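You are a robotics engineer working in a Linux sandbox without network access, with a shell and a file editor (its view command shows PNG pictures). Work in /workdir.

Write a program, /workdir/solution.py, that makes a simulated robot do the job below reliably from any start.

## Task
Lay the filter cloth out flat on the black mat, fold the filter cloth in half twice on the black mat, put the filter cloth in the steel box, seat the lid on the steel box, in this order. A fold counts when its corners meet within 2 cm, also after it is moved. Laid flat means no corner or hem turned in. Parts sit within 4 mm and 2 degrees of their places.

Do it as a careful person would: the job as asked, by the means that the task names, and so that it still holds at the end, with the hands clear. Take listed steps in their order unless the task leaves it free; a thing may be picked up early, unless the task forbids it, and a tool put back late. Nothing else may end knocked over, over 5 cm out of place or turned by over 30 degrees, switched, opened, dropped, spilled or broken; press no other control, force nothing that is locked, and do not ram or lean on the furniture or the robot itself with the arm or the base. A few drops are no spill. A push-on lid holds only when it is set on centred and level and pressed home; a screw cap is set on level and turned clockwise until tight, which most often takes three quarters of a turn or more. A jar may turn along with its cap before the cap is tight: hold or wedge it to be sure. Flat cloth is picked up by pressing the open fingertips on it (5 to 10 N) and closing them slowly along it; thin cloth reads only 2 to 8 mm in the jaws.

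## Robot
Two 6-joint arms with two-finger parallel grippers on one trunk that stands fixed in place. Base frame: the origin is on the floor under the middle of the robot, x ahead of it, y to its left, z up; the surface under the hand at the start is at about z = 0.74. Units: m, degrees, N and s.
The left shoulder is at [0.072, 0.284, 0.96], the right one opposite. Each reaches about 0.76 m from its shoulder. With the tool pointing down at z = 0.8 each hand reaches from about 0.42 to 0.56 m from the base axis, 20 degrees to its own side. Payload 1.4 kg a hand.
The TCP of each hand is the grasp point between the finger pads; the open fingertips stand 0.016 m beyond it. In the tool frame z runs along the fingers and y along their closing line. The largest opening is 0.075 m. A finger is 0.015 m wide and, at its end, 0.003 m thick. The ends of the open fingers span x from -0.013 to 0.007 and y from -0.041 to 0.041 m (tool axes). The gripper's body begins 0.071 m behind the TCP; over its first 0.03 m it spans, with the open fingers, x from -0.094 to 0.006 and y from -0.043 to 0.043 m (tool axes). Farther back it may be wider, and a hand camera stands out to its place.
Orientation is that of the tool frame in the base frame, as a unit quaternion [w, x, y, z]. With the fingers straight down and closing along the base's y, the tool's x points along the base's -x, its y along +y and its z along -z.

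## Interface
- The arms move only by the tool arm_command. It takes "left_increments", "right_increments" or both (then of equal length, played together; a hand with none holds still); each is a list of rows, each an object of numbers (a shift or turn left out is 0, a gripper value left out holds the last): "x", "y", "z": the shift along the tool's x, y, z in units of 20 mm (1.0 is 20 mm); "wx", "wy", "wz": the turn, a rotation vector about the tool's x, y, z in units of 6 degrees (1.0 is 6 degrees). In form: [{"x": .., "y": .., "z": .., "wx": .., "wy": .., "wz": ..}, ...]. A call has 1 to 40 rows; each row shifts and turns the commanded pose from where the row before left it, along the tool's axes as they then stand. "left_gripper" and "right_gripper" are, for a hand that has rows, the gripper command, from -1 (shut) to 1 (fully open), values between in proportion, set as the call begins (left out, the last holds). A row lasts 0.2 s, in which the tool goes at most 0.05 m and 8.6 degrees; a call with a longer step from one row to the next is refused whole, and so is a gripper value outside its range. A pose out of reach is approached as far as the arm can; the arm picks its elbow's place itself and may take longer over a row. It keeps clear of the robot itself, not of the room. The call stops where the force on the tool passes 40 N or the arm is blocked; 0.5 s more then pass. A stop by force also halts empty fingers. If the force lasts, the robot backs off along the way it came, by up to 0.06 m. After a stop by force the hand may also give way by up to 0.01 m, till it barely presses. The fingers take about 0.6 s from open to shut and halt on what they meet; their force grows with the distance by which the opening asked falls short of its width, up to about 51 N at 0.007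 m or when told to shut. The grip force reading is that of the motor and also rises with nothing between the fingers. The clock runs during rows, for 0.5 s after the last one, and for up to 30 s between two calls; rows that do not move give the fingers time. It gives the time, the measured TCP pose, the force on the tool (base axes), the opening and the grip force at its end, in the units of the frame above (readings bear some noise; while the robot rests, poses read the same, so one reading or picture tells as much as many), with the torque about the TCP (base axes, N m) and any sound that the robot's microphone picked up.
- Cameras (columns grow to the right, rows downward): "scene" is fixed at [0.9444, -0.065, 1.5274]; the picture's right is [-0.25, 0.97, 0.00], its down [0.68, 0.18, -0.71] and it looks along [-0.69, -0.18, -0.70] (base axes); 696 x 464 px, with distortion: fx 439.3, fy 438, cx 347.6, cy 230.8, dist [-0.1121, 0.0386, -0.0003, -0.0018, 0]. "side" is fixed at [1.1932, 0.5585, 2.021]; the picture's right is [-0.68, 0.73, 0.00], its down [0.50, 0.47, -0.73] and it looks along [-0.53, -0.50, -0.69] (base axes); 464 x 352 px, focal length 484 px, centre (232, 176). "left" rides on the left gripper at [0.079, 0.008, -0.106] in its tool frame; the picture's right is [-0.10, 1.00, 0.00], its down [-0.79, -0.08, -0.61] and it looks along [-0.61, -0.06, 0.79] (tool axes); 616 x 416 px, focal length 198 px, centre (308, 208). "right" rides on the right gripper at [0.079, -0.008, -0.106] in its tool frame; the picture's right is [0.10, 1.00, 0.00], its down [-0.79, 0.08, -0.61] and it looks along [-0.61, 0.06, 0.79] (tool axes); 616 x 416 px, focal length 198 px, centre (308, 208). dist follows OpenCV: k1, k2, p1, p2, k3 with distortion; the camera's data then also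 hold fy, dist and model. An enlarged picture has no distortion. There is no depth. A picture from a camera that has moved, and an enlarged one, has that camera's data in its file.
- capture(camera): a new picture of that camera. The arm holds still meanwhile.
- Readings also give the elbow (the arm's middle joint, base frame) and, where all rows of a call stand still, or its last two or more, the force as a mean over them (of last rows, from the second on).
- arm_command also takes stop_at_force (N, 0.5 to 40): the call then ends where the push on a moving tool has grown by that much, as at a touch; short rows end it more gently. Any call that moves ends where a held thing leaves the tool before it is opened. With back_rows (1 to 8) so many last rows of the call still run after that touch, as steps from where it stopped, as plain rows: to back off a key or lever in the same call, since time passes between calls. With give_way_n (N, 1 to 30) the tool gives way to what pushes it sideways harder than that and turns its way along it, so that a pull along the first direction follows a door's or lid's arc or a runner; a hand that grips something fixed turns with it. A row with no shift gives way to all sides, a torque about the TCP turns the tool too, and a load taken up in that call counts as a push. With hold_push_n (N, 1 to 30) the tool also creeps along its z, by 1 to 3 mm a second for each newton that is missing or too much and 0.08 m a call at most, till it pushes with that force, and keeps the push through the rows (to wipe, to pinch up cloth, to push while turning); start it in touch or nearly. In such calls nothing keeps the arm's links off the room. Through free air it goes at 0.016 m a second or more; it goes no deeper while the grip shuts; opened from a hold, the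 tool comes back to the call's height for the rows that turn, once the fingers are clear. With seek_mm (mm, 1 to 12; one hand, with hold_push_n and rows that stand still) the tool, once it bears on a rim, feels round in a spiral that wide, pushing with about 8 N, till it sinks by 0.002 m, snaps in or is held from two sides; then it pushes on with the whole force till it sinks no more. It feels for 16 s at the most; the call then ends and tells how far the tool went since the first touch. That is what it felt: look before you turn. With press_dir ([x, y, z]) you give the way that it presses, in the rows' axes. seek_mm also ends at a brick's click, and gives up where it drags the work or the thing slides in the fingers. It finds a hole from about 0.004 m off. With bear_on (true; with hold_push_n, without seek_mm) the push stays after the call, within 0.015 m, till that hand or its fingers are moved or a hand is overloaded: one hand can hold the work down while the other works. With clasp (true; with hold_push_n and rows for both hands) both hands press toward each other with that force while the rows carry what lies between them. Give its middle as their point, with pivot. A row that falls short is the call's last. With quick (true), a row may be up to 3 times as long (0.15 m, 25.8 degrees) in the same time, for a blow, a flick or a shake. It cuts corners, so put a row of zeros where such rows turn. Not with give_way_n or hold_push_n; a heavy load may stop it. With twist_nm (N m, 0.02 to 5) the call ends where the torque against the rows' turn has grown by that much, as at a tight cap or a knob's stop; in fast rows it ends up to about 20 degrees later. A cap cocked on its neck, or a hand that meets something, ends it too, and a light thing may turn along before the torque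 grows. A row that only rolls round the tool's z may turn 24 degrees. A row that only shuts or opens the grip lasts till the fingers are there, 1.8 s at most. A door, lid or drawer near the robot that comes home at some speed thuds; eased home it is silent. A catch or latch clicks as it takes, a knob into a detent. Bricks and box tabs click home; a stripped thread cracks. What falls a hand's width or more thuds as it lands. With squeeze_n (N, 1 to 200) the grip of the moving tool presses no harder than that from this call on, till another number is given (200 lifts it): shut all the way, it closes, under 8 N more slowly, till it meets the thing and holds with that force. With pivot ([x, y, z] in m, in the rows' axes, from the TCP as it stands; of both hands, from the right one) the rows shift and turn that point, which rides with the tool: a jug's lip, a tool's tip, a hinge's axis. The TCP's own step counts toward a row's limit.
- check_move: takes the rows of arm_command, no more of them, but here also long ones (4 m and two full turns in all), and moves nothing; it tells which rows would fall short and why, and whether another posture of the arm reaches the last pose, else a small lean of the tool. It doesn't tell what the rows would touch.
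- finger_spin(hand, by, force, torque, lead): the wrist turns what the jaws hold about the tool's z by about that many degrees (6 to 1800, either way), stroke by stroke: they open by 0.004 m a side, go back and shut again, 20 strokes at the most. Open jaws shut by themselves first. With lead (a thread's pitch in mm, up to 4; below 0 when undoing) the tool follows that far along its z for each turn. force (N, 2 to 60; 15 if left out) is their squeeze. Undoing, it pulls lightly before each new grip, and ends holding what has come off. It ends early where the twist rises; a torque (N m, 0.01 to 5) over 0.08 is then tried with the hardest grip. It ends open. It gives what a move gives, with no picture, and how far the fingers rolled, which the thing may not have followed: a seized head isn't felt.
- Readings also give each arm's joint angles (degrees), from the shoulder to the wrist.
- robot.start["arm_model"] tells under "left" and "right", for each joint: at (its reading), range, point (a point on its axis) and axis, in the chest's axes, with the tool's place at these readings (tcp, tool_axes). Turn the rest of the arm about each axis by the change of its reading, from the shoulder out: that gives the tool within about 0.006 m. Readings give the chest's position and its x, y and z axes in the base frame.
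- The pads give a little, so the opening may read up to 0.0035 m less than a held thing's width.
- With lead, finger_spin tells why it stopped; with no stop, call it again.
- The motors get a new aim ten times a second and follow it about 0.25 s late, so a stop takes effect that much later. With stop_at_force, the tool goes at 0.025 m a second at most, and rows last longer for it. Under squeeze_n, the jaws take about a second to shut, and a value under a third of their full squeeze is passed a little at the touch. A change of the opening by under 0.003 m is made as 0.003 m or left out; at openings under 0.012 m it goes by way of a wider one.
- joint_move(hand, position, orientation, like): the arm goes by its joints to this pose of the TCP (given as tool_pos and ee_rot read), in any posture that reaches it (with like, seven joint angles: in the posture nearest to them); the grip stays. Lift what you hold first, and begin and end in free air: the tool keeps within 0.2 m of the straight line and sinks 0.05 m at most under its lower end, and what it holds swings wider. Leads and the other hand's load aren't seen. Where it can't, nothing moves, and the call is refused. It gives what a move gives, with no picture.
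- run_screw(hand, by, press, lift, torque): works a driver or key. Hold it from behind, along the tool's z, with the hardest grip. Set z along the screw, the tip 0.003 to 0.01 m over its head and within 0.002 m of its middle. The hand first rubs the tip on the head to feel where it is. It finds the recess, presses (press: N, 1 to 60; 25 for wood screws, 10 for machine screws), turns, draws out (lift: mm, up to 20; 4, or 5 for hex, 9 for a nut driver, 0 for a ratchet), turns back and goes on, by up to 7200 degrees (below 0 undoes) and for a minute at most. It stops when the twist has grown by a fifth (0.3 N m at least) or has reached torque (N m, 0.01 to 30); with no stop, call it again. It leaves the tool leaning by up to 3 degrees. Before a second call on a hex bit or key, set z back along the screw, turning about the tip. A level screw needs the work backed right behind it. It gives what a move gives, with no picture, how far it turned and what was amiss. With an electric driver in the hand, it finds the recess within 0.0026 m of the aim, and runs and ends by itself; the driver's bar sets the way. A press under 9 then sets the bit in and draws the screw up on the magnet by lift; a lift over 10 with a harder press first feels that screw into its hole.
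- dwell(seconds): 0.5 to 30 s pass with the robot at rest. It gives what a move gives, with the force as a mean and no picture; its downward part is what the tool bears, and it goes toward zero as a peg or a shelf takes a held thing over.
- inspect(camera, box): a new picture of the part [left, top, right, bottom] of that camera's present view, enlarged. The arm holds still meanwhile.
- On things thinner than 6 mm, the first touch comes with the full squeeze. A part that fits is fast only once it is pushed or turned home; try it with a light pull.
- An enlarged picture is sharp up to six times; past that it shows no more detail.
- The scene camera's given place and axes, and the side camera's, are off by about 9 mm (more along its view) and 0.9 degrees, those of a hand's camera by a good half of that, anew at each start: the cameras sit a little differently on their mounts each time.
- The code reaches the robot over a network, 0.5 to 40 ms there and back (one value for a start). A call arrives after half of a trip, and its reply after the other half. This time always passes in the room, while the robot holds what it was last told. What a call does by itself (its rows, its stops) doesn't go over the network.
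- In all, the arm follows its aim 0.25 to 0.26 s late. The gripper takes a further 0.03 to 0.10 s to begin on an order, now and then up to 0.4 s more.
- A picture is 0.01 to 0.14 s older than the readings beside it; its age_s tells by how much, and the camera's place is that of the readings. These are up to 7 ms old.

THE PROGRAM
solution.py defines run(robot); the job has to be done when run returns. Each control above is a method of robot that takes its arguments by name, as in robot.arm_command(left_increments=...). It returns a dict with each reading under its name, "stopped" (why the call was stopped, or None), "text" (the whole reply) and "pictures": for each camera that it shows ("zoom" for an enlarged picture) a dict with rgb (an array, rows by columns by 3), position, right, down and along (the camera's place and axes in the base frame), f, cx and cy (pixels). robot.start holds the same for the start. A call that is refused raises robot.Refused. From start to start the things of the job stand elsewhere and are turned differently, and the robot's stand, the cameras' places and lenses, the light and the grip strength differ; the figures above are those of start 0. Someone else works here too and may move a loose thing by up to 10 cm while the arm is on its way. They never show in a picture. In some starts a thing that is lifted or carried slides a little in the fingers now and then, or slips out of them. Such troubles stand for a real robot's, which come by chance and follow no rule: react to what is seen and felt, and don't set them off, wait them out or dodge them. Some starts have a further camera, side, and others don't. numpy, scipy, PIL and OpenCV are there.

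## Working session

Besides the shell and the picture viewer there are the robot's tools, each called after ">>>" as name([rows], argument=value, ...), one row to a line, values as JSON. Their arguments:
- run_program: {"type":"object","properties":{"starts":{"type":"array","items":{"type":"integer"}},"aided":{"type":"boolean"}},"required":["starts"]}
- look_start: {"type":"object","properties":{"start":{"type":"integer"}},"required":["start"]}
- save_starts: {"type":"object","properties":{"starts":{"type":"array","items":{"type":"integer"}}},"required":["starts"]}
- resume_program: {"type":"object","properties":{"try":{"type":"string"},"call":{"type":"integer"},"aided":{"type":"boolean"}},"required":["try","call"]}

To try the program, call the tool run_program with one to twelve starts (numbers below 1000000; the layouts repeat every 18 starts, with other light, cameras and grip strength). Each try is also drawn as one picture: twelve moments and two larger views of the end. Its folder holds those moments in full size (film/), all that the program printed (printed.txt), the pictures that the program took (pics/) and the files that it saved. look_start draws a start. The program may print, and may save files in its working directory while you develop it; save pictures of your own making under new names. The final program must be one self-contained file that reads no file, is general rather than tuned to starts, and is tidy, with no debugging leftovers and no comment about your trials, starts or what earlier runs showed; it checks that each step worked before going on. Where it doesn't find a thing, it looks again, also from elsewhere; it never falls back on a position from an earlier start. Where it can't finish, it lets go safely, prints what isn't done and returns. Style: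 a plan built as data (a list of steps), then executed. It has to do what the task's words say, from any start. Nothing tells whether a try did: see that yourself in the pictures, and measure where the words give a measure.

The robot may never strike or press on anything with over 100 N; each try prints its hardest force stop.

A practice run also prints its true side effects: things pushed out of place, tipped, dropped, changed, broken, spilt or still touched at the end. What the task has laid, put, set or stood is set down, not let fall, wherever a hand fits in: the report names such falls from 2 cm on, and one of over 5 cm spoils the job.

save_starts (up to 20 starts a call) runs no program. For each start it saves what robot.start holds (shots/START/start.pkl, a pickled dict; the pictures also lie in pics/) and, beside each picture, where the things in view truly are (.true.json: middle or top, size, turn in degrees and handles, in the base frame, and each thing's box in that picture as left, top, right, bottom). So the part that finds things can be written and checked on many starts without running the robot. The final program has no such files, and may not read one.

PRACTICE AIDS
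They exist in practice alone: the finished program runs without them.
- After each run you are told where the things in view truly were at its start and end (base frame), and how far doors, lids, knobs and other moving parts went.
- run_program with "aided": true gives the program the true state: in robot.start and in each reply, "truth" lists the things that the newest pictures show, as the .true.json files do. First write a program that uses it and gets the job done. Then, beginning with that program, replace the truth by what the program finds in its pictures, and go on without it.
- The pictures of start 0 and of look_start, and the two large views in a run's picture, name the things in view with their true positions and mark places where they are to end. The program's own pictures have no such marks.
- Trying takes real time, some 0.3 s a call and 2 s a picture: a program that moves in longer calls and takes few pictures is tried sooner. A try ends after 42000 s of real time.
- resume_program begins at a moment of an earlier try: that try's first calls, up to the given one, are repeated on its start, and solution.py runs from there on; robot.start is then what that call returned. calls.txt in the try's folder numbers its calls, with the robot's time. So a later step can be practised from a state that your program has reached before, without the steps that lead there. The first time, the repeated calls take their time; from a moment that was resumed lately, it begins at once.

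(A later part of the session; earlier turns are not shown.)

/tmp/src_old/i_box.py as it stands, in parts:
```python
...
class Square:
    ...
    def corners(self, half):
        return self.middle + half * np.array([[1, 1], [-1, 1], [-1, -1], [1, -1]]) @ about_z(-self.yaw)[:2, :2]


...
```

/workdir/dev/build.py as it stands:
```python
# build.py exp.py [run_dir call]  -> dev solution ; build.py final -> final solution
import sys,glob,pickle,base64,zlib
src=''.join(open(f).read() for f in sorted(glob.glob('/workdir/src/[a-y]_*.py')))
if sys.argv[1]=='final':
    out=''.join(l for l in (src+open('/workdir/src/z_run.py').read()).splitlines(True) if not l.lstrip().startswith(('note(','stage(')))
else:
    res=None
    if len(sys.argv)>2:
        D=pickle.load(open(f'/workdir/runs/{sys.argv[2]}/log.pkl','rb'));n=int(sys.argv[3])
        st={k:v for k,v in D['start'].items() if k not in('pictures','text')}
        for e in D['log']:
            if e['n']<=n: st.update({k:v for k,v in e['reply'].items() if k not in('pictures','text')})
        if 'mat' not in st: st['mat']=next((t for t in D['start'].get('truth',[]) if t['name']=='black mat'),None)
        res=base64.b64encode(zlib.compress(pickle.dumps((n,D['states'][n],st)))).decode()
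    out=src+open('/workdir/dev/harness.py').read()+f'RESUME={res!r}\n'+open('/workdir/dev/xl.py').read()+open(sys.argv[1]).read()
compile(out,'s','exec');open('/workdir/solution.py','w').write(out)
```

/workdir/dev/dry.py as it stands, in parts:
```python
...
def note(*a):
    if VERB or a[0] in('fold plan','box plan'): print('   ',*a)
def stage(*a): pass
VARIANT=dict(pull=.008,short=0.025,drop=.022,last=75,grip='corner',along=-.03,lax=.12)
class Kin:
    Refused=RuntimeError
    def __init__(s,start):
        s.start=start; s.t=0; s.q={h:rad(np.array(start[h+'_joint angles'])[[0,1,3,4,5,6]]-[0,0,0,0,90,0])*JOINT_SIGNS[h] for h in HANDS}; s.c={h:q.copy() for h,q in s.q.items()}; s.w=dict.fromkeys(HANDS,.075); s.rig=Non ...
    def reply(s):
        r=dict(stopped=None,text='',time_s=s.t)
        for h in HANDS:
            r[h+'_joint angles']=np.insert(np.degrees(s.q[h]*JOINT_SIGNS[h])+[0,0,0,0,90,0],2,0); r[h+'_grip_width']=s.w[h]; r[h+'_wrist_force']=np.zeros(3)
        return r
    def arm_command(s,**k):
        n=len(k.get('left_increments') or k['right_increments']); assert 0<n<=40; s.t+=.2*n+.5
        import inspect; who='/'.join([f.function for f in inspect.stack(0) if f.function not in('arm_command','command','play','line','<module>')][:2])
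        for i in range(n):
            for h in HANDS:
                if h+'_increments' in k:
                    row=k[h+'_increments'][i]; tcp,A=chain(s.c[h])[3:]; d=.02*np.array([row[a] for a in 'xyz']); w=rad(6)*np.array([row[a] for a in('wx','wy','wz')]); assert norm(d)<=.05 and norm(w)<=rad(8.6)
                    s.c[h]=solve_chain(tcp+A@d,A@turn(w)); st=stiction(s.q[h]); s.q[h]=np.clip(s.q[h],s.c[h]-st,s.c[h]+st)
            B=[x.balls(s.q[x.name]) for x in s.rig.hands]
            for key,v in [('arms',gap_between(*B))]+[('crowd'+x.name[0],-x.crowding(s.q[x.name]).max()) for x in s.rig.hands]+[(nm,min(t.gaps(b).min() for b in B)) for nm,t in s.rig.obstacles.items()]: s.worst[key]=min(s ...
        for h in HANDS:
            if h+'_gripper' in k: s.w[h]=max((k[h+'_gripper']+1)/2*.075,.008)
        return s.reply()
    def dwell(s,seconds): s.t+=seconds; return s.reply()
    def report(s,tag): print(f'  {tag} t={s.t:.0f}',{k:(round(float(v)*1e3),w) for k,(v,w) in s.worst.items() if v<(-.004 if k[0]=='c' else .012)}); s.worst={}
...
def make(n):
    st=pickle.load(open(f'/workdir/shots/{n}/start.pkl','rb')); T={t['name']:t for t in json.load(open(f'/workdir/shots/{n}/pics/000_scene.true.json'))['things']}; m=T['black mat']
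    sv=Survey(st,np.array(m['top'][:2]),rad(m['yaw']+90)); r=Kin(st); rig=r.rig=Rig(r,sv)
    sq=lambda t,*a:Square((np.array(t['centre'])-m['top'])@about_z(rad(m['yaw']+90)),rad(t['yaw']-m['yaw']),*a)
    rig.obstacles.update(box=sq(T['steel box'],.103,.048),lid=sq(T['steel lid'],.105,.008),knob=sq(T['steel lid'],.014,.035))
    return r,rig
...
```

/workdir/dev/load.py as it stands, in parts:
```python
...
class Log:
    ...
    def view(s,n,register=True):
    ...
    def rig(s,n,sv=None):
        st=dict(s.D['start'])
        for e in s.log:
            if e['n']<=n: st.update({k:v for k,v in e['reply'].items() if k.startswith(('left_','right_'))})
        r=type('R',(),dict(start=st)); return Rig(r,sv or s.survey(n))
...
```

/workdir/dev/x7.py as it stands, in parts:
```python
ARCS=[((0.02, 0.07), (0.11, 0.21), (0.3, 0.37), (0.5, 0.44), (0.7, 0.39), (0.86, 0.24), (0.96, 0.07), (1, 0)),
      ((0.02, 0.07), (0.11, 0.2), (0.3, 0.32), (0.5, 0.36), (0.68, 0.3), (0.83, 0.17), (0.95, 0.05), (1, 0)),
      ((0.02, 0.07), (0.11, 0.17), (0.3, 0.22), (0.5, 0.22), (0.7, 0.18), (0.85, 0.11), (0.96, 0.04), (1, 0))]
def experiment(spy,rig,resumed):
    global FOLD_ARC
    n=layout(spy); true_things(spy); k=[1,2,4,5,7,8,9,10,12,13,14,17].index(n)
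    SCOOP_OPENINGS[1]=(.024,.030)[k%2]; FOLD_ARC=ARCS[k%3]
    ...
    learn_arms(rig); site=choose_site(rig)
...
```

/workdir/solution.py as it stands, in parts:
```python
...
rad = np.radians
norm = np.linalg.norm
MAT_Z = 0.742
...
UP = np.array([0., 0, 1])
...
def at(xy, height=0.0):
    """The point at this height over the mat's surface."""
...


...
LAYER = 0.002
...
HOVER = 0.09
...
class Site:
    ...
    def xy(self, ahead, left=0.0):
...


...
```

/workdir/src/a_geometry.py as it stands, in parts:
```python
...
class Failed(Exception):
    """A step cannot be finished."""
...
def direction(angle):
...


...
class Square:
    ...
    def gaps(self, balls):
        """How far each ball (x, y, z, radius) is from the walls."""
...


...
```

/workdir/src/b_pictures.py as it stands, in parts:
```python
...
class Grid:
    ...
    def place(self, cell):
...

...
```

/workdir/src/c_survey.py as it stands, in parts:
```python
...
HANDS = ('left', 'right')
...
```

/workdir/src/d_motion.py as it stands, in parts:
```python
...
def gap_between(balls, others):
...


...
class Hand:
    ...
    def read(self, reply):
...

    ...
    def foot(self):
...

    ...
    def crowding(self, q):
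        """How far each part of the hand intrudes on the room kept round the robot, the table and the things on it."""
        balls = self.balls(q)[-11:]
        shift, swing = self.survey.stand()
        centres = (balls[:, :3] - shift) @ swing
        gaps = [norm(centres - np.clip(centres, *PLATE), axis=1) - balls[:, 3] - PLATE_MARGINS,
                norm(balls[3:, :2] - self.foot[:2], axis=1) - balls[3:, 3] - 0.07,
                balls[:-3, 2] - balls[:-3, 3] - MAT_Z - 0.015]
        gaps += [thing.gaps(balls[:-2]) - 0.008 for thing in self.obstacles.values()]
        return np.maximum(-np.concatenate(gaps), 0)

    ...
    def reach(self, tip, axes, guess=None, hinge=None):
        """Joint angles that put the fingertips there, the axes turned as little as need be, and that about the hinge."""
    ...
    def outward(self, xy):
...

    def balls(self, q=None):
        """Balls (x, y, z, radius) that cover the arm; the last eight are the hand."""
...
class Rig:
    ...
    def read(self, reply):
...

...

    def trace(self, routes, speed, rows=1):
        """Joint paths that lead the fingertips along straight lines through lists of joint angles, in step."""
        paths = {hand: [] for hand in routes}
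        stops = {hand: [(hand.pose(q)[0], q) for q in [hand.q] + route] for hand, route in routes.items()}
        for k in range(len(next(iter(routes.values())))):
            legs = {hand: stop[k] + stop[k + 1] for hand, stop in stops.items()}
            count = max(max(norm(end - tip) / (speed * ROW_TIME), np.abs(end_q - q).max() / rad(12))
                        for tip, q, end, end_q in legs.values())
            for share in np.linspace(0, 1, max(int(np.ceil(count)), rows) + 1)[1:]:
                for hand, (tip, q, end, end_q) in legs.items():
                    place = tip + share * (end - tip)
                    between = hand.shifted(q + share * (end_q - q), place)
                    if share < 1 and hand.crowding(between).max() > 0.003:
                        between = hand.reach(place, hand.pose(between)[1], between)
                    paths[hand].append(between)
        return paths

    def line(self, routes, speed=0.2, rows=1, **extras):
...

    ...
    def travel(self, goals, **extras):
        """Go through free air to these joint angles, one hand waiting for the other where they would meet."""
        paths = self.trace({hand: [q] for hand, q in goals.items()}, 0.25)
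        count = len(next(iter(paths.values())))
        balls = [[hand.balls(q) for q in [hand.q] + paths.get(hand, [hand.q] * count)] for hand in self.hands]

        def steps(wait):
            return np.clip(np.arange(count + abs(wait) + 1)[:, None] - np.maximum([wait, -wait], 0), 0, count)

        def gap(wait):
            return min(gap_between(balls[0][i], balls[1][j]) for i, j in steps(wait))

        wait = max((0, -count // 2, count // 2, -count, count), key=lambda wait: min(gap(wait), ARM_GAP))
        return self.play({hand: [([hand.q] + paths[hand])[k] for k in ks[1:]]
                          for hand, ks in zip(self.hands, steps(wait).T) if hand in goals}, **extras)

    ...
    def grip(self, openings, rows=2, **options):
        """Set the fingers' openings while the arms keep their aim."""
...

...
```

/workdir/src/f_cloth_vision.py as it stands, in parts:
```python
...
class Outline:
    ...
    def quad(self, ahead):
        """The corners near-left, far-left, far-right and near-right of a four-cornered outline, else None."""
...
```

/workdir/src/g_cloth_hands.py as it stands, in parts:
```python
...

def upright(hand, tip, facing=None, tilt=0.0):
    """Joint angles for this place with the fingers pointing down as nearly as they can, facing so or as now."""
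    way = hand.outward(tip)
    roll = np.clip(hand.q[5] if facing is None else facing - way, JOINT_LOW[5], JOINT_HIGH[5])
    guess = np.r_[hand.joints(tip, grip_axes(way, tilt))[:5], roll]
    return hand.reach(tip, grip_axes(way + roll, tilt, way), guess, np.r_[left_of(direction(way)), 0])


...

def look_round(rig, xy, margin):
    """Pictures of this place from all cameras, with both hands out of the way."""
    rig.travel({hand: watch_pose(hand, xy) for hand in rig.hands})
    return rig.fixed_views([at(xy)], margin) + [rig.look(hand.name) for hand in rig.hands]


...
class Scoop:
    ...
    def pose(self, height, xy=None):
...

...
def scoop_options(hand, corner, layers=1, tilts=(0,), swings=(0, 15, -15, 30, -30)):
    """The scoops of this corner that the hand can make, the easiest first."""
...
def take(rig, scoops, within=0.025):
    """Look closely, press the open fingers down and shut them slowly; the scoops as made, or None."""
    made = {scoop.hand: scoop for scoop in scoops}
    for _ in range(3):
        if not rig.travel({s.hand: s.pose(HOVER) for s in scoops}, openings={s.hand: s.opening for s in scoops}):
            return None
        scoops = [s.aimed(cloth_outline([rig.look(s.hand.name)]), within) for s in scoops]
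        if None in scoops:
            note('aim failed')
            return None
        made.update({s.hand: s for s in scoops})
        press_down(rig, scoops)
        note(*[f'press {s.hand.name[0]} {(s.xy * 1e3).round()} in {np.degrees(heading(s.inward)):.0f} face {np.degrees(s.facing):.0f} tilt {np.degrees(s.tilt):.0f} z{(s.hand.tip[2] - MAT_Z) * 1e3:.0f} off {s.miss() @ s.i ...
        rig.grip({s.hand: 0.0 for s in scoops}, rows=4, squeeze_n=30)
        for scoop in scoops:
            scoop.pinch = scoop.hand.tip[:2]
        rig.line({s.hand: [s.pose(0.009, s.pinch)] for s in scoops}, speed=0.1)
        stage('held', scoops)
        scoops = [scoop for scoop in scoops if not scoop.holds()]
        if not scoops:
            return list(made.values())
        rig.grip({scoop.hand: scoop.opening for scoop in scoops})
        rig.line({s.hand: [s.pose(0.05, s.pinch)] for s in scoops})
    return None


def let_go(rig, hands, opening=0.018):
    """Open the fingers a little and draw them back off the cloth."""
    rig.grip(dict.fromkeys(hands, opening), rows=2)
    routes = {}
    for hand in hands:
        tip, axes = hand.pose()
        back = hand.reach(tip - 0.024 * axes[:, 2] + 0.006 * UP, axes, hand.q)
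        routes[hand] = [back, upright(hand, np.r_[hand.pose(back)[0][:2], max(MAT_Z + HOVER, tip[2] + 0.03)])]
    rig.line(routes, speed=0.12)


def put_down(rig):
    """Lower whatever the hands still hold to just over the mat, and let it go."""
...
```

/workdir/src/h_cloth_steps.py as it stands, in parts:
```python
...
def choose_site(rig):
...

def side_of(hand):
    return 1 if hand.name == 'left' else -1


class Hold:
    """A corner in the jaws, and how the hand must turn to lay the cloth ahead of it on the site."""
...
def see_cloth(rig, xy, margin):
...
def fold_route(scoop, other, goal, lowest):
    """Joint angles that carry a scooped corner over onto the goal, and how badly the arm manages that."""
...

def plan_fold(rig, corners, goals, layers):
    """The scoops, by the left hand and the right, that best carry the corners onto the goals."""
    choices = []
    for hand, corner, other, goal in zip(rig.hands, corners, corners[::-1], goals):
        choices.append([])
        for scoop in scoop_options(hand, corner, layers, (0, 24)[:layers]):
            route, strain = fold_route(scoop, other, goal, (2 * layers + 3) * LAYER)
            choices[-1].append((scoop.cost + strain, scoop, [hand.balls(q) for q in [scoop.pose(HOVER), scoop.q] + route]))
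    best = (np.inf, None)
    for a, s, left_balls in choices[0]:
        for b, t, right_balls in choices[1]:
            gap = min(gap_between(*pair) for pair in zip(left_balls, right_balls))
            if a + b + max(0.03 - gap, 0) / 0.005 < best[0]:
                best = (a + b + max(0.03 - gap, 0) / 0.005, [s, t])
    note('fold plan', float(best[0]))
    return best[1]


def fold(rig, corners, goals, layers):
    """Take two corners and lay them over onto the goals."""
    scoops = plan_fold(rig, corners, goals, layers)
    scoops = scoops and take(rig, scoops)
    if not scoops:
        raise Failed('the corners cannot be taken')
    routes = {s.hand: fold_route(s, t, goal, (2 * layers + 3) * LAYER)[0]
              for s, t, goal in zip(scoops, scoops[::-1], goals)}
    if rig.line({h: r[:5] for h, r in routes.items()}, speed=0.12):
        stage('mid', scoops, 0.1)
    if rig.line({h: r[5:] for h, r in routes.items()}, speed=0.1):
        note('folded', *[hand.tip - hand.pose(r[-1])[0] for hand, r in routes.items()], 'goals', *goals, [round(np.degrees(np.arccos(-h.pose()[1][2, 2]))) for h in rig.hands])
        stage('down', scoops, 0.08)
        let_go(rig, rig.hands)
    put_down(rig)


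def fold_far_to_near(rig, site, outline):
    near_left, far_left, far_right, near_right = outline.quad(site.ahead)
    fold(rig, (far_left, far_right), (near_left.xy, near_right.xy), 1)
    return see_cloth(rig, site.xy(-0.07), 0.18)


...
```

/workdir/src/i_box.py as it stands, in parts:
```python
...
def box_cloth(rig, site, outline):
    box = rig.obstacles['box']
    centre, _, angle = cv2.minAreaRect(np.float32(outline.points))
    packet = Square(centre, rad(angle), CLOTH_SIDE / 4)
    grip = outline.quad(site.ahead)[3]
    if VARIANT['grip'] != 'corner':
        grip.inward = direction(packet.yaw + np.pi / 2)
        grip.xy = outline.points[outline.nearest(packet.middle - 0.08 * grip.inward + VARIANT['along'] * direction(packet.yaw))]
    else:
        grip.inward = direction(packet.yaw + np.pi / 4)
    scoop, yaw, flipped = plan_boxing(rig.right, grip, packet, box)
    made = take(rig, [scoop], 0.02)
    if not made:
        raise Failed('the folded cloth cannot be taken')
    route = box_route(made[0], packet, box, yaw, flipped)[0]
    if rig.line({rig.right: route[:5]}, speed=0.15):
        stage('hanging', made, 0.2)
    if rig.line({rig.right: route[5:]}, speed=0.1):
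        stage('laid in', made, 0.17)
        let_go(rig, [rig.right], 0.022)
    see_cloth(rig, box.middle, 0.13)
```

```bash
cd /workdir && python3 - <<'E'
p='dev/dry.py'; s=open(p).read()
s=s.replace("(v,who))","(v,who+(f' {[int(s.rig.obstacles[key].gaps(b).argmin()) for b in B]}' if key in s.rig.obstacles else f' {s.rig.hands[key[-1]==\"r\"].crowding(s.q[HANDS[key[-1]==\"r\"]]).argmax()}' if key[0]=='c' else '')+f' {np.degrees(s.q[HANDS[key!=\"crowdl\"]]).round()}'))")
open(p,'w').write(s)
E
python3 dev/dry.py 2
```

```text
2 [-0.041  0.032]
  start t=3 {}
  trail t=31 {}
    [array([0.09, 0.07]), array([-0.13, -0.15])]
  tri t=73 {'crowdl': (-25, 'take 24 [-24.  81.  40.  44. -19. -29.]'), 'box': (-10, 'lead/hang_and_lay [21, 21] [ -3.  21. 132.   8.  26. 111.]')}
    [array([-0.2  ,  0.191]), array([-0.2  , -0.127])]
  sq t=112 {'box': (-6, 'grip/let_go [18, 21] [-15.  41. 108.  47.  45. 111.]')}
  flaw 0.07362130369455583
    fold plan 3.6478144190173696
  fold1 t=140 {'crowdl': (-22, 'take/fold 24 [-14.  79.  42.  45. -16. -26.]'), 'crowdr': (-26, 'press_down/take 34 [ 7. 81. 31. 52. 17. 34.]'), 'box': (-18, 'press_down/take [15, 18] [ 7. 81. 31. 52. 17. 34.]')}
    fold plan 6.152650862305639
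  fold2 t=171 {'arms': (-37, 'let_go/fold [ 21.  12. 123.  46.  -0. -72.]'), 'crowdl': (-13, 'let_go/fold 23 [-39.  85.  31.  41. -32.  94.]'), 'crowdr': (-4, 'fold/fold_left_to_right 7 [ 15.   8. 150.  -9.  23. -17.]'), 'box': (11, 'fold/fold_left_to_right [21, 15] [  4.  21. 156. -25.  32. -58.]')}
    box plan [(0.5, -45, 0, False), (0.5, -45, 0, True), (0.7, -45, 0, True)]
  box t=199 {'box': (-7, 'box_cloth [21, 20] [-35.  20. 132.   8.   7. -13.]')}
  cpu 20
```

```bash
cd /workdir && python3 - <<'E'
p='src/g_cloth_hands.py'; s=open(p).read()
a=s.index("        back = hand.reach(tip - 0.024"); b=s.index("    rig.line(routes, speed=0.12)")
s=s[:a]+'''        routes[hand] = [hand.reach(tip - back * axes[:, 2] + up * UP, axes, hand.q)
                        for back, up in ((0.024, 0.006), (0.04, 0.03))]
'''+s[b:]
open(p,'w').write(s)
p='dev/dry.py'; s=open(p).read()
s=s.replace("            B=[x.balls","            if min(x.pose(s.q[x.name])[0][2] for x in s.rig.hands)<MAT_Z-.004: continue\n            B=[x.balls")
s=s.replace("        for h in HANDS:\n            if h+'_gripper'","        for h in HANDS:\n            if h+'_gripper'")
s=s.replace("class Kin:","_hl=open('/workdir/src/h_cloth_steps.py').read().replace('if norm(left.tip - right.tip) < span + 0.018:','if norm(left.tip - right.tip) > 0.29:'); exec(compile(_hl,'h','exec'))\nclass Kin:")
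open(p,'w').write(s)
E
python3 dev/dry.py 14 2 8 1
```

```text
14 [0.034 0.032]
  start t=3 {}
  trail t=30 {}
    [array([0.09, 0.07]), array([-0.13, -0.15])]
  tri t=59 {}
    [array([-0.125,  0.191]), array([-0.125, -0.127])]
  sq t=88 {}
  flaw 0.0736213036945602
    fold plan 2.219708643265636
  fold1 t=112 {'box': (10, 'grip/let_go [15, 16] [  4.  18. 163. -28.  36. 111.]')}
    fold plan 7.81533697739413
  fold2 t=142 {}
    box plan [(0.4, -45, 0, True), (0.5, -45, 0, False), (0.5, -45, 0, True)]
  box t=170 {'box': (-4, 'box_cloth [21, 20] [  4.  28. 119.  25. -19. -47.]')}
  cpu 20
2 [-0.041  0.032]
  start t=3 {}
  trail t=31 {}
    [array([0.09, 0.07]), array([-0.13, -0.15])]
  tri t=61 {}
    [array([-0.2  ,  0.191]), array([-0.2  , -0.127])]
  sq t=91 {}
  flaw 0.07362130369455583
    fold plan 3.6478144190173696
  fold1 t=117 {'crowdr': (-6, 'fold/fold_far_to_near 34 [-0. 68. 51. 46. 41. 39.]'), 'box': (2, 'fold/fold_far_to_near [21, 18] [-0. 68. 51. 46. 41. 39.]')}
    fold plan 6.152650862305639
  fold2 t=148 {'crowdl': (-12, 'let_go/fold 23 [-39.  85.  31.  41. -32.  94.]'), 'crowdr': (-4, 'fold/fold_left_to_right 7 [ 15.   8. 150.  -9.  23. -17.]'), 'box': (11, 'fold/fold_left_to_right [21, 15] [  4.  21. 156. -25.  32. -58.]')}
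    box plan [(0.5, -45, 0, False), (0.5, -45, 0, True), (0.7, -45, 0, True)]
  box t=174 {'box': (-7, 'box_cloth [21, 20] [-35.  20. 132.   8.   7. -13.]')}
  cpu 20
8 [-0.016  0.032]
  start t=3 {}
  trail t=30 {}
    [array([0.09, 0.07]), array([-0.13, -0.15])]
  tri t=59 {}
    [array([-0.175,  0.191]), array([-0.175, -0.127])]
  sq t=88 {}
  flaw 0.07362130369455583
    fold plan 2.5180705027227805
  fold1 t=112 {'box': (5, 'fold/fold_far_to_near [21, 18] [ 7. 41. 99.  3. 54. 36.]')}
    fold plan 8.992670876920226
  fold2 t=139 {'arms': (-17, 'fold/fold_left_to_right [ 73.  55.  61.  54. -39. -25.]'), 'crowdr': (-9, 'fold/fold_left_to_right 7 [ 73.  61.  53.  58. -36. -22.]')}
    box plan [(0.9, -45, 0, False), (0.9, -45, 0, True), (1.0, -45, 0, False)]
  box t=165 {'box': (1, 'box_cloth [21, 20] [-22.  15. 139.  17.   6. -22.]')}
  cpu 21
1 [0.034 0.032]
  start t=3 {}
  trail t=30 {}
    [array([0.09, 0.07]), array([-0.13, -0.15])]
  tri t=58 {}
    [array([-0.125,  0.191]), array([-0.125, -0.127])]
  sq t=88 {}
  flaw 0.0736213036945602
    fold plan 2.2199482550359932
  fold1 t=112 {'box': (10, 'fold/fold_far_to_near [15, 16] [  4.  18. 163. -28.  36. 111.]')}
    fold plan 7.802734163369695
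  fold2 t=142 {'crowdr': (-4, 'fold/fold_left_to_right 7 [  6.  17. 146.  -2.  50.  -4.]')}
    box plan [(0.4, -45, 0, True), (0.5, -45, 0, False), (0.5, -45, 0, True)]
  box t=170 {'box': (-4, 'box_cloth [21, 20] [  4.  28. 119.  25. -19. -47.]')}
  cpu 20
```

```bash
cd /workdir && sed -i 's/thing.gaps(balls\[:-2\]) - 0.008/thing.gaps(balls[:-2]) - 0.013/' src/d_motion.py && cat > dev/k5.py <<'E'
__name__='x'; exec(open('/workdir/dev/dry.py').read()); note=lambda *a:0
class C:
    def __init__(s,xy,a): s.xy=np.array(xy); s.inward=direction(rad(a))
seen=set()
for n in range(1,18):
    r,rig=make(n); key=tuple(rig.left.foot[:2].round(2))
    if key in seen: continue
    seen.add(key); site=choose_site(rig); h=.159; print(n,rig.left.foot[:2])
    NL,NR=C(site.xy(-h,h),-45),C(site.xy(-h,-h),45); ML,MR=C(site.xy(0,h),-135),C(site.xy(0,-h),135)
    for tag,cs,gs in (('L>R',(ML,NL),(MR.xy,NR.xy)),('L>R swap',(NL,ML),(NR.xy,MR.xy)),('R>L',(NR,MR),(NL.xy,ML.xy)),('R>L swap',(MR,NR),(ML.xy,NL.xy))):
        sc=plan_fold(rig,cs,gs,2)
        if sc is None: print('  ',tag,'none'); continue
        R=[fold_route(s,o,g,7*LAYER) for s,o,g in zip(sc,sc[::-1],gs)]
        print('  ',tag,[[round(np.degrees(x)) for x in(s.style[0],s.facing,s.tilt)] for s in sc],'strain',[round(float(r[1]),1) for r in R],'gaps',[round(gap_between(rig.left.balls(a),rig.right.balls(b))*1e3) for a,b in zip(*[[s.pose(HOVER),s.q]+r[0] for s,r in zip(sc,R)])])
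E
python3 dev/k5.py
```

```text
1 [-0.37  0.37]
   L>R [[-15, -60, 24], [0, 45, 24]] strain [1.1, 2.9] gaps [19, 32, 65, 110, 113, 115, 115, 107, 99, 74]
   L>R swap [[0, 45, 0], [-30, 105, 30]] strain [0.1, 3.8] gaps [8, 8, 65, 72, 54, 27, 1, 0, 2, 5]
   R>L [[0, -45, 16], [15, 60, 24]] strain [1.2, 1.1] gaps [11, 22, 44, 47, 24, 51, 65, 45, 73, 68]
   R>L swap none
2 [-0.47  0.37]
   L>R [[-15, -60, 24], [0, 45, 24]] strain [1.4, 0.1] gaps [15, 28, 55, 110, 112, 113, 113, 112, 98, 89]
   L>R swap [[15, 60, 24], [-30, 105, 42]] strain [0.2, 3.2] gaps [41, 43, 66, 90, 84, 74, 80, 42, 17, 20]
   R>L [[0, -45, 24], [0, 45, 24]] strain [0.1, 0.7] gaps [7, 22, 47, 53, 101, 112, 108, 86, 58, 47]
   R>L swap none
5 [-0.42  0.32]
   L>R [[0, -45, 24], [0, 45, 10]] strain [0.6, 0.5] gaps [-1, -2, 17, 32, 43, 74, 59, 84, 51, 43]
   L>R swap none
   R>L [[-15, -60, 24], [15, 60, 24]] strain [3.0, 1.1] gaps [18, 31, 88, 109, 112, 113, 113, 109, 102, 89]
   R>L swap [[30, -105, 38], [-15, -60, 24]] strain [3.1, 2.7] gaps [42, 44, 80, 107, 109, 110, 109, 70, 29, 25]
6 [-0.37  0.27]
   L>R [[-15, -60, 24], [0, 45, 20]] strain [1.2, 1.2] gaps [15, 28, 46, 51, 5, 30, 54, 111, 76, 67]
   L>R swap none
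   R>L [[15, -30, 24], [15, 60, 24]] strain [0.8, 1.2] gaps [19, 28, 32, 16, 94, 112, 112, 110, 88, 73]
   R>L swap [[-30, 15, 24], [15, 150, 0]] strain [0.0, 1.4] gaps [-22, -12, -1, -7, 3, 3, 3, 21, 28, 34]
8 [-0.42  0.27]
   L>R [[-15, -60, 24], [0, 45, 20]] strain [1.2, 1.2] gaps [15, 28, 46, 47, 5, 30, 53, 88, 76, 67]
   L>R swap none
   R>L [[15, -30, 24], [15, 60, 24]] strain [0.8, 1.2] gaps [19, 28, 33, 17, 94, 112, 112, 110, 88, 72]
   R>L swap [[-30, 15, 24], [15, 150, 0]] strain [0.0, 1.4] gaps [-22, -12, -1, -7, 3, 3, 3, 21, 28, 33]
9 [-0.47  0.27]
   L>R [[0, -45, 24], [-15, 30, 26]] strain [0.7, 0.2] gaps [14, 26, 40, 16, 54, 86, 80, 67, 45, 35]
   L>R swap none
   R>L [[0, -45, 24], [15, 60, 24]] strain [0.1, 1.4] gaps [16, 27, 68, 110, 112, 113, 113, 106, 93, 80]
   R>L swap [[30, -105, 36], [-15, -60, 24]] strain [4.1, 0.3] gaps [27, 35, 70, 89, 76, 52, 61, 35, 14, 11]
11 [-0.37  0.32]
   L>R [[-15, -60, 24], [0, 45, 10]] strain [1.1, 0.5] gaps [2, 8, 34, 6, 57, 106, 86, 109, 80, 71]
   L>R swap none
   R>L [[0, -45, 24], [15, 60, 24]] strain [2.9, 1.1] gaps [19, 33, 66, 107, 113, 115, 115, 109, 104, 79]
   R>L swap [[30, -105, 38], [-15, -60, 24]] strain [3.1, 1.7] gaps [42, 44, 80, 106, 109, 109, 109, 66, 29, 25]
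15 [-0.42  0.37]
   L>R [[-15, -60, 24], [0, 45, 24]] strain [1.1, 2.9] gaps [19, 32, 65, 110, 113, 115, 115, 106, 99, 74]
   L>R swap [[15, 60, 24], [-30, 105, 30]] strain [1.9, 3.8] gaps [26, 31, 81, 105, 108, 108, 108, 64, 19, 23]
   R>L [[0, -45, 16], [15, 60, 24]] strain [1.2, 1.1] gaps [11, 22, 44, 52, 24, 51, 65, 42, 71, 68]
   R>L swap none
```

```bash
cd /workdir && python3 - <<'E'
p='src/h_cloth_steps.py'; s=open(p).read()
a=s.index('def plan_fold'); 
s=s[:a]+'''def plan_fold(rig, corners, goals, layers):
    """The cost and the scoops, by the left hand and the right, that best carry the corners onto the goals."""
    choices = []
    for hand, corner, other, goal in zip(rig.hands, corners, corners[::-1], goals):
        choices.append([])
        for scoop in scoop_options(hand, corner, layers, (0,) if layers == 1 else (10, 24, 36), (0, 15, -15)):
            route, strain = fold_route(scoop, other, goal, (2 * layers + 3) * LAYER)
            stops = np.array([scoop.pose(HOVER), scoop.q] + route)
            between = interp1d(range(len(stops)), stops, axis=0)(np.linspace(0, len(stops) - 1, 2 * len(stops) - 1))
            choices[-1].append((scoop.cost + strain, scoop, [hand.balls(q) for q in between]))
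    plans = [(a + b + max(0.035 - min(map(gap_between, left_balls, right_balls)), 0) / 0.005, [s, t])
             for a, s, left_balls in choices[0] for b, t, right_balls in choices[1]]
    return min(plans, key=lambda plan: plan[0], default=(np.inf, None))


def fold(rig, ways, layers):
    """Take two corners and lay them over onto their goals, in the easiest of these ways."""
    plans = [plan_fold(rig, corners, goals, layers) + (goals,) for corners, goals in ways]
    note('fold plan', *[float(plan[0]) for plan in plans])
    _, scoops, goals = min(plans, key=lambda plan: plan[0])
    scoops = scoops and take(rig, scoops)
    if not scoops:
        raise Failed('the corners cannot be taken')
    routes = {s.hand: fold_route(s, t, goal, (2 * layers + 3) * LAYER)[0]
              for s, t, goal in zip(scoops, scoops[::-1], goals)}
    if rig.line({h: r[:5] for h, r in routes.items()}, speed=0.12):
        stage('mid', scoops, 0.1)
    if rig.line({h: r[5:] for h, r in routes.items()}, speed=0.1):
        note('folded', *[hand.tip - hand.pose(r[-1])[0] for hand, r in routes.items()], 'goals', *goals, [round(np.degrees(np.arccos(-h.pose()[1][2, 2]))) for h in rig.hands])
        stage('down', scoops, 0.08)
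        let_go(rig, rig.hands)
    put_down(rig)
    return goals


def fold_far_to_near(rig, site, outline):
    near_left, far_left, far_right, near_right = outline.quad(site.ahead)
    fold(rig, [((far_left, far_right), (near_left.xy, near_right.xy))], 1)
    return see_cloth(rig, site.xy(-0.07), 0.18)


def fold_sideways(rig, site, outline):
    near_left, far_left, far_right, near_right = outline.quad(site.ahead)
    goals = fold(rig, [((far_left, near_left), (far_right.xy, near_right.xy)),
                       ((near_right, far_right), (near_left.xy, far_left.xy))], 2)
    site.stack = min(goals, key=lambda xy: xy @ site.ahead)
    return see_cloth(rig, site.xy(-0.07), 0.18)
'''
open(p,'w').write(s)
p='src/i_box.py'; s=open(p).read()
s=s.replace("grip = outline.quad(site.ahead)[3]","grip = min(outline.corners, key=lambda corner: norm(corner.xy - site.stack))\n    side = np.sign((packet.middle - grip.xy) @ site.left)")
s=s.replace("grip.inward = direction(packet.yaw + np.pi / 2)","grip.inward = direction(packet.yaw + side * np.pi / 2)").replace("grip.inward = direction(packet.yaw + np.pi / 4)","grip.inward = direction(packet.yaw + side * np.pi / 4)")
open(p,'w').write(s)
E
sed -i 's/fold_left_to_right/fold_sideways/' dev/dry.py dev/x7.py
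sed -i "s/fold_sideways(rig,site,o); r.report('fold2'); NOW\[0\]=o=rect(site,-h,0,-h,0)/fold_sideways(rig,site,o); r.report('fold2'); NOW[0]=o=rect(site,-h,0,-h,0) if site.stack[1]<0 else rect(site,-h,0,0,h)/" dev/dry.py
python3 dev/dry.py 1 2 5 8 9 11 | grep -v array
```

```text
1 [0.034 0.032]
  start t=3 {}
  trail t=30 {}
  tri t=58 {}
  sq t=88 {}
  flaw 0.0736213036945602
    fold plan 2.2199482550359932
  fold1 t=112 {}
    fold plan 6.5478852363101 6.219700791925683
  fold2 t=141 {'crowdl': (-5, 'fold/fold_sideways 7 [-72.  31. 108.  34.  50.  17.]')}
    box plan [(0.3, 45, 0, True), (0.5, 45, -90, False), (1.0, 45, -90, True)]
  box t=168 {'box': (0, 'grip/let_go [21, 20] [-30.  32. 110.  35.  17.  75.]')}
  cpu 25
2 [-0.041  0.032]
  start t=3 {}
  trail t=31 {}
  tri t=61 {}
  sq t=91 {}
  flaw 0.07362130369455583
    fold plan 4.038207790089098
  fold1 t=117 {'crowdr': (-10, 'fold/fold_far_to_near 34 [-1. 76. 31. 66. 46. 58.]'), 'box': (3, 'fold/fold_far_to_near [21, 18] [-1. 76. 31. 66. 46. 58.]')}
    fold plan 2.902008688831734 3.552545932658522
  fold2 t=144 {'box': (11, 'let_go/fold [21, 15] [ -3.  34. 154. -39.  56.  -5.]')}
    box plan [(0.5, -45, 0, False), (0.5, -45, 0, True), (0.7, -45, 0, True)]
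  box t=171 {'box': (-1, 'box_cloth [21, 20] [-31.  25. 123.  20.  -0. -14.]')}
  cpu 21
5 [-0.016  0.032]
  start t=3 {}
  trail t=30 {}
  tri t=60 {}
  sq t=88 {}
  flaw 0.07362130369455583
    fold plan 2.1267726431043505
  fold1 t=114 {'box': (10, 'fold/fold_far_to_near [21, 18] [ 2. 42. 94. 15. 52. 44.]')}
    fold plan 6.367869176107812 6.4913172722154435
  fold2 t=142 {'crowdr': (-4, 'fold/fold_sideways 7 [ 71.  28. 112.  35. -52. -20.]')}
    box plan [(0.7, -45, 0, False), (0.7, -45, 0, True), (0.7, -45, 0, False)]
  box t=168 {'box': (7, 'box_cloth [21, 20] [-27.  15. 137.  16.  -0. -16.]')}
  cpu 22
8 [-0.016  0.032]
  start t=3 {}
  trail t=30 {}
  tri t=59 {}
  sq t=88 {}
  flaw 0.07362130369455583
    fold plan 2.5976479295638897
  fold1 t=113 {'box': (10, 'fold/fold_far_to_near [21, 18] [ 7. 44. 92. 13. 54. 36.]')}
    fold plan 6.493596850921735 6.458804977826935
  fold2 t=141 {'crowdl': (-4, 'take/fold 7 [-59.  36. 115.   4.   8.  10.]'), 'crowdr': (-12, 'let_go/fold 23 [ 41.  85.  32.  37.  33. -88.]')}
    box plan [(1.3, 45, 0, False), (1.3, 45, 0, True), (1.3, 45, 0, False)]
  box t=168 {'arms': (-40, 'travel/take [ 64.  56.  43.  65. -10. -15.]'), 'box': (1, 'box_cloth [21, 20] [ 17.   8. 147.   9.   1.  29.]')}
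  cpu 21
9 [-0.041  0.032]
  start t=3 {}
  trail t=30 {}
  tri t=61 {}
  sq t=91 {}
  flaw 0.07362130369455583
    fold plan 4.857494016762229
  fold1 t=116 {'crowdr': (-6, 'take/fold 34 [15. 75. 37. 49. 21. 43.]'), 'box': (7, 'take/fold [15, 18] [15. 75. 37. 49. 21. 43.]')}
    fold plan 4.054389910501324 3.059054915710133
  fold2 t=145 {'crowdl': (-4, 'fold/fold_sideways 24 [ 12.  45. 148. -36. -72.   7.]')}
    box plan [(1.3, 45, 0, False), (1.3, 45, 0, True), (1.3, 45, 0, False)]
  box t=172 {'arms': (-21, 'travel/take [ 62.  50.  49.  64.  -9. -12.]'), 'box': (0, 'box_cloth [21, 20] [ 12.  17. 135.  14.   6.  34.]')}
  cpu 18
11 [0.034 0.032]
  start t=3 {}
  trail t=30 {}
  tri t=58 {}
  sq t=86 {}
  flaw 0.0736213036945602
    fold plan infTraceback (most recent call last):
  File "/workdir/dev/dry.py", line 55, in <module>
    fold_far_to_near(rig,site,o); r.report('fold1'); NOW[0]=o=rect(site,-h,0,-h,h)
    ~~~~~~~~~~~~~~~~^^^^^^^^^^^^
  File "h", line 236, in fold_far_to_near
  File "h", line 221, in fold
Failed: the corners cannot be taken
```

```bash
cd /workdir && python3 - <<'E'
p='src/g_cloth_hands.py'; s=open(p).read()
s=s.replace('''def look_round(''','''def park_pose(hand):
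    """A pose off to the arm's own side, out of the other's way and of the cameras' view."""
    way = hand.outward((0, 0)) / 4 + side_of(hand) * rad(55)
    return upright(hand, at(hand.foot[:2] + 0.27 * direction(way), 0.3), way, rad(20))


def look_round(''')
s=s.replace('''    made = {scoop.hand: scoop for scoop in scoops}
    for _ in range(3):
        if not rig.travel({s.hand: s.pose(HOVER) for s in scoops}, openings={s.hand: s.opening for s in scoops}):
            return None
''','''    made = {scoop.hand: scoop for scoop in scoops}
    idle = {hand: park_pose(hand) for hand in rig.hands if hand not in made}
    for _ in range(3):
        if not rig.travel({s.hand: s.pose(HOVER) for s in scoops} | idle, openings={s.hand: s.opening for s in scoops}):
            return None
        idle = {}
''')
s=s.replace('''def upright(''','''def side_of(hand):
    return 1 if hand.name == 'left' else -1


def upright(''')
open(p,'w').write(s)
p='src/h_cloth_steps.py'; s=open(p).read()
s=s.replace('''def side_of(hand):
    return 1 if hand.name == 'left' else -1


''','')
open(p,'w').write(s)
E
python3 dev/dry.py 8 | grep -v array; python3 dev/build.py dev/x7.py
```

```text
8 [-0.016  0.032]
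  start t=3 {}
  trail t=36 {'crowdr': (-36, 'travel/look_round 15 [  9. -26. 103.  82.  -1.  -0.]')}
  tri t=65 {}
  sq t=94 {}
  flaw 0.07362130369455583
    fold plan 2.5976479295638897
  fold1 t=119 {'box': (10, 'fold/fold_far_to_near [21, 18] [ 7. 44. 92. 13. 54. 36.]')}
    fold plan 6.493596850921735 6.458804977826935
  fold2 t=147 {'crowdl': (-4, 'take/fold 7 [-59.  36. 115.   4.   8.  10.]'), 'crowdr': (-12, 'let_go/fold 23 [ 41.  85.  32.  37.  33. -88.]')}
    box plan [(1.3, 45, 0, False), (1.3, 45, 0, True), (1.3, 45, 0, False)]
  box t=184 {'crowdl': (-84, 'travel/look_round 15 [-11. -42. 111.  82.   0.   3.]'), 'box': (1, 'box_cloth [0, 20] [ 17.   8. 147.   9.   1.  29.]')}
  cpu 23
```

```bash
cd /workdir && python3 - <<'E'
p='src/d_motion.py'; s=open(p).read()
s=s.replace('''    def trace(self, routes, speed, rows=1):
        """Joint paths that lead the fingertips along straight lines through lists of joint angles, in step."""''','''    def trace(self, routes, speed, rows=1, arcs=False):
        """Joint paths that lead the fingertips in step through lists of joint angles, straight or round the shoulder."""''')
s=s.replace('''                    place = tip + share * (end - tip)
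''','''                    place = tip + share * (end - tip)
                    if arcs:
                        radii = norm(np.array([tip, end])[:, :2] - hand.foot[:2], axis=1)
                        place[:2] = hand.foot[:2] + np.interp(share, [0, 1], radii) * direction(hand.outward(place))
''')
s=s.replace("for hand, q in goals.items()}, 0.25)","for hand, q in goals.items()}, 0.25, arcs=True)")
open(p,'w').write(s)
E
python3 dev/dry.py 8 1 2 5| grep -v array; python3 dev/build.py dev/x7.py
```

```text
8 [-0.016  0.032]
  start t=3 {}
  trail t=32 {}
  tri t=60 {}
  sq t=89 {}
  flaw 0.07362130369455583
    fold plan 2.5976479295638897
  fold1 t=114 {'box': (10, 'fold/fold_far_to_near [21, 18] [ 7. 44. 92. 13. 54. 36.]')}
    fold plan 6.493596850921735 6.458804977826935
  fold2 t=142 {'crowdl': (-4, 'take/fold 7 [-59.  36. 115.   4.   8.  10.]'), 'crowdr': (-12, 'let_go/fold 23 [ 41.  85.  32.  37.  33. -88.]')}
    box plan [(1.3, 45, 0, False), (1.3, 45, 0, True), (1.3, 45, 0, False)]
  box t=172 {'box': (1, 'box_cloth [0, 20] [ 17.   8. 147.   9.   1.  29.]')}
  cpu 22
1 [0.034 0.032]
  start t=3 {}
  trail t=31 {}
  tri t=60 {}
  sq t=89 {}
  flaw 0.0736213036945602
    fold plan 2.2199482550359932
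  fold1 t=114 {}
    fold plan 6.5478852363101 6.219700791925683
  fold2 t=142 {'crowdl': (-5, 'fold/fold_sideways 7 [-72.  31. 108.  34.  50.  17.]')}
    box plan [(0.3, 45, 0, True), (0.5, 45, -90, False), (1.0, 45, -90, True)]
  box t=171 {'box': (0, 'box_cloth [0, 20] [-30.  32. 110.  35.  17.  75.]')}
  cpu 22
2 [-0.041  0.032]
  start t=3 {}
  trail t=32 {}
  tri t=62 {}
  sq t=92 {}
  flaw 0.07362130369455583
    fold plan 4.038207790089098
  fold1 t=118 {'crowdr': (-10, 'fold/fold_far_to_near 34 [-1. 76. 31. 66. 46. 58.]'), 'box': (3, 'fold/fold_far_to_near [21, 18] [-1. 76. 31. 66. 46. 58.]')}
    fold plan 2.902008688831734 3.552545932658522
  fold2 t=145 {'box': (11, 'let_go/fold [21, 15] [ -3.  34. 154. -39.  56.  -5.]')}
    box plan [(0.5, -45, 0, False), (0.5, -45, 0, True), (0.7, -45, 0, True)]
  box t=174 {'box': (-1, 'box_cloth [0, 20] [-31.  25. 123.  20.  -0. -14.]')}
  cpu 18
5 [-0.016  0.032]
  start t=3 {}
  trail t=31 {}
  tri t=61 {}
  sq t=90 {}
  flaw 0.07362130369455583
    fold plan 2.1267726431043505
  fold1 t=115 {'box': (10, 'fold/fold_far_to_near [21, 18] [ 2. 42. 94. 14. 52. 44.]')}
    fold plan 6.367869176107812 6.4913172722154435
  fold2 t=143 {'crowdr': (-4, 'fold/fold_sideways 7 [ 71.  28. 112.  35. -52. -20.]')}
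    box plan [(0.7, -45, 0, False), (0.7, -45, 0, True), (0.7, -45, 0, False)]
  box t=172 {'box': (7, 'box_cloth [0, 20] [-27.  15. 137.  16.  -0. -16.]')}
  cpu 21
```

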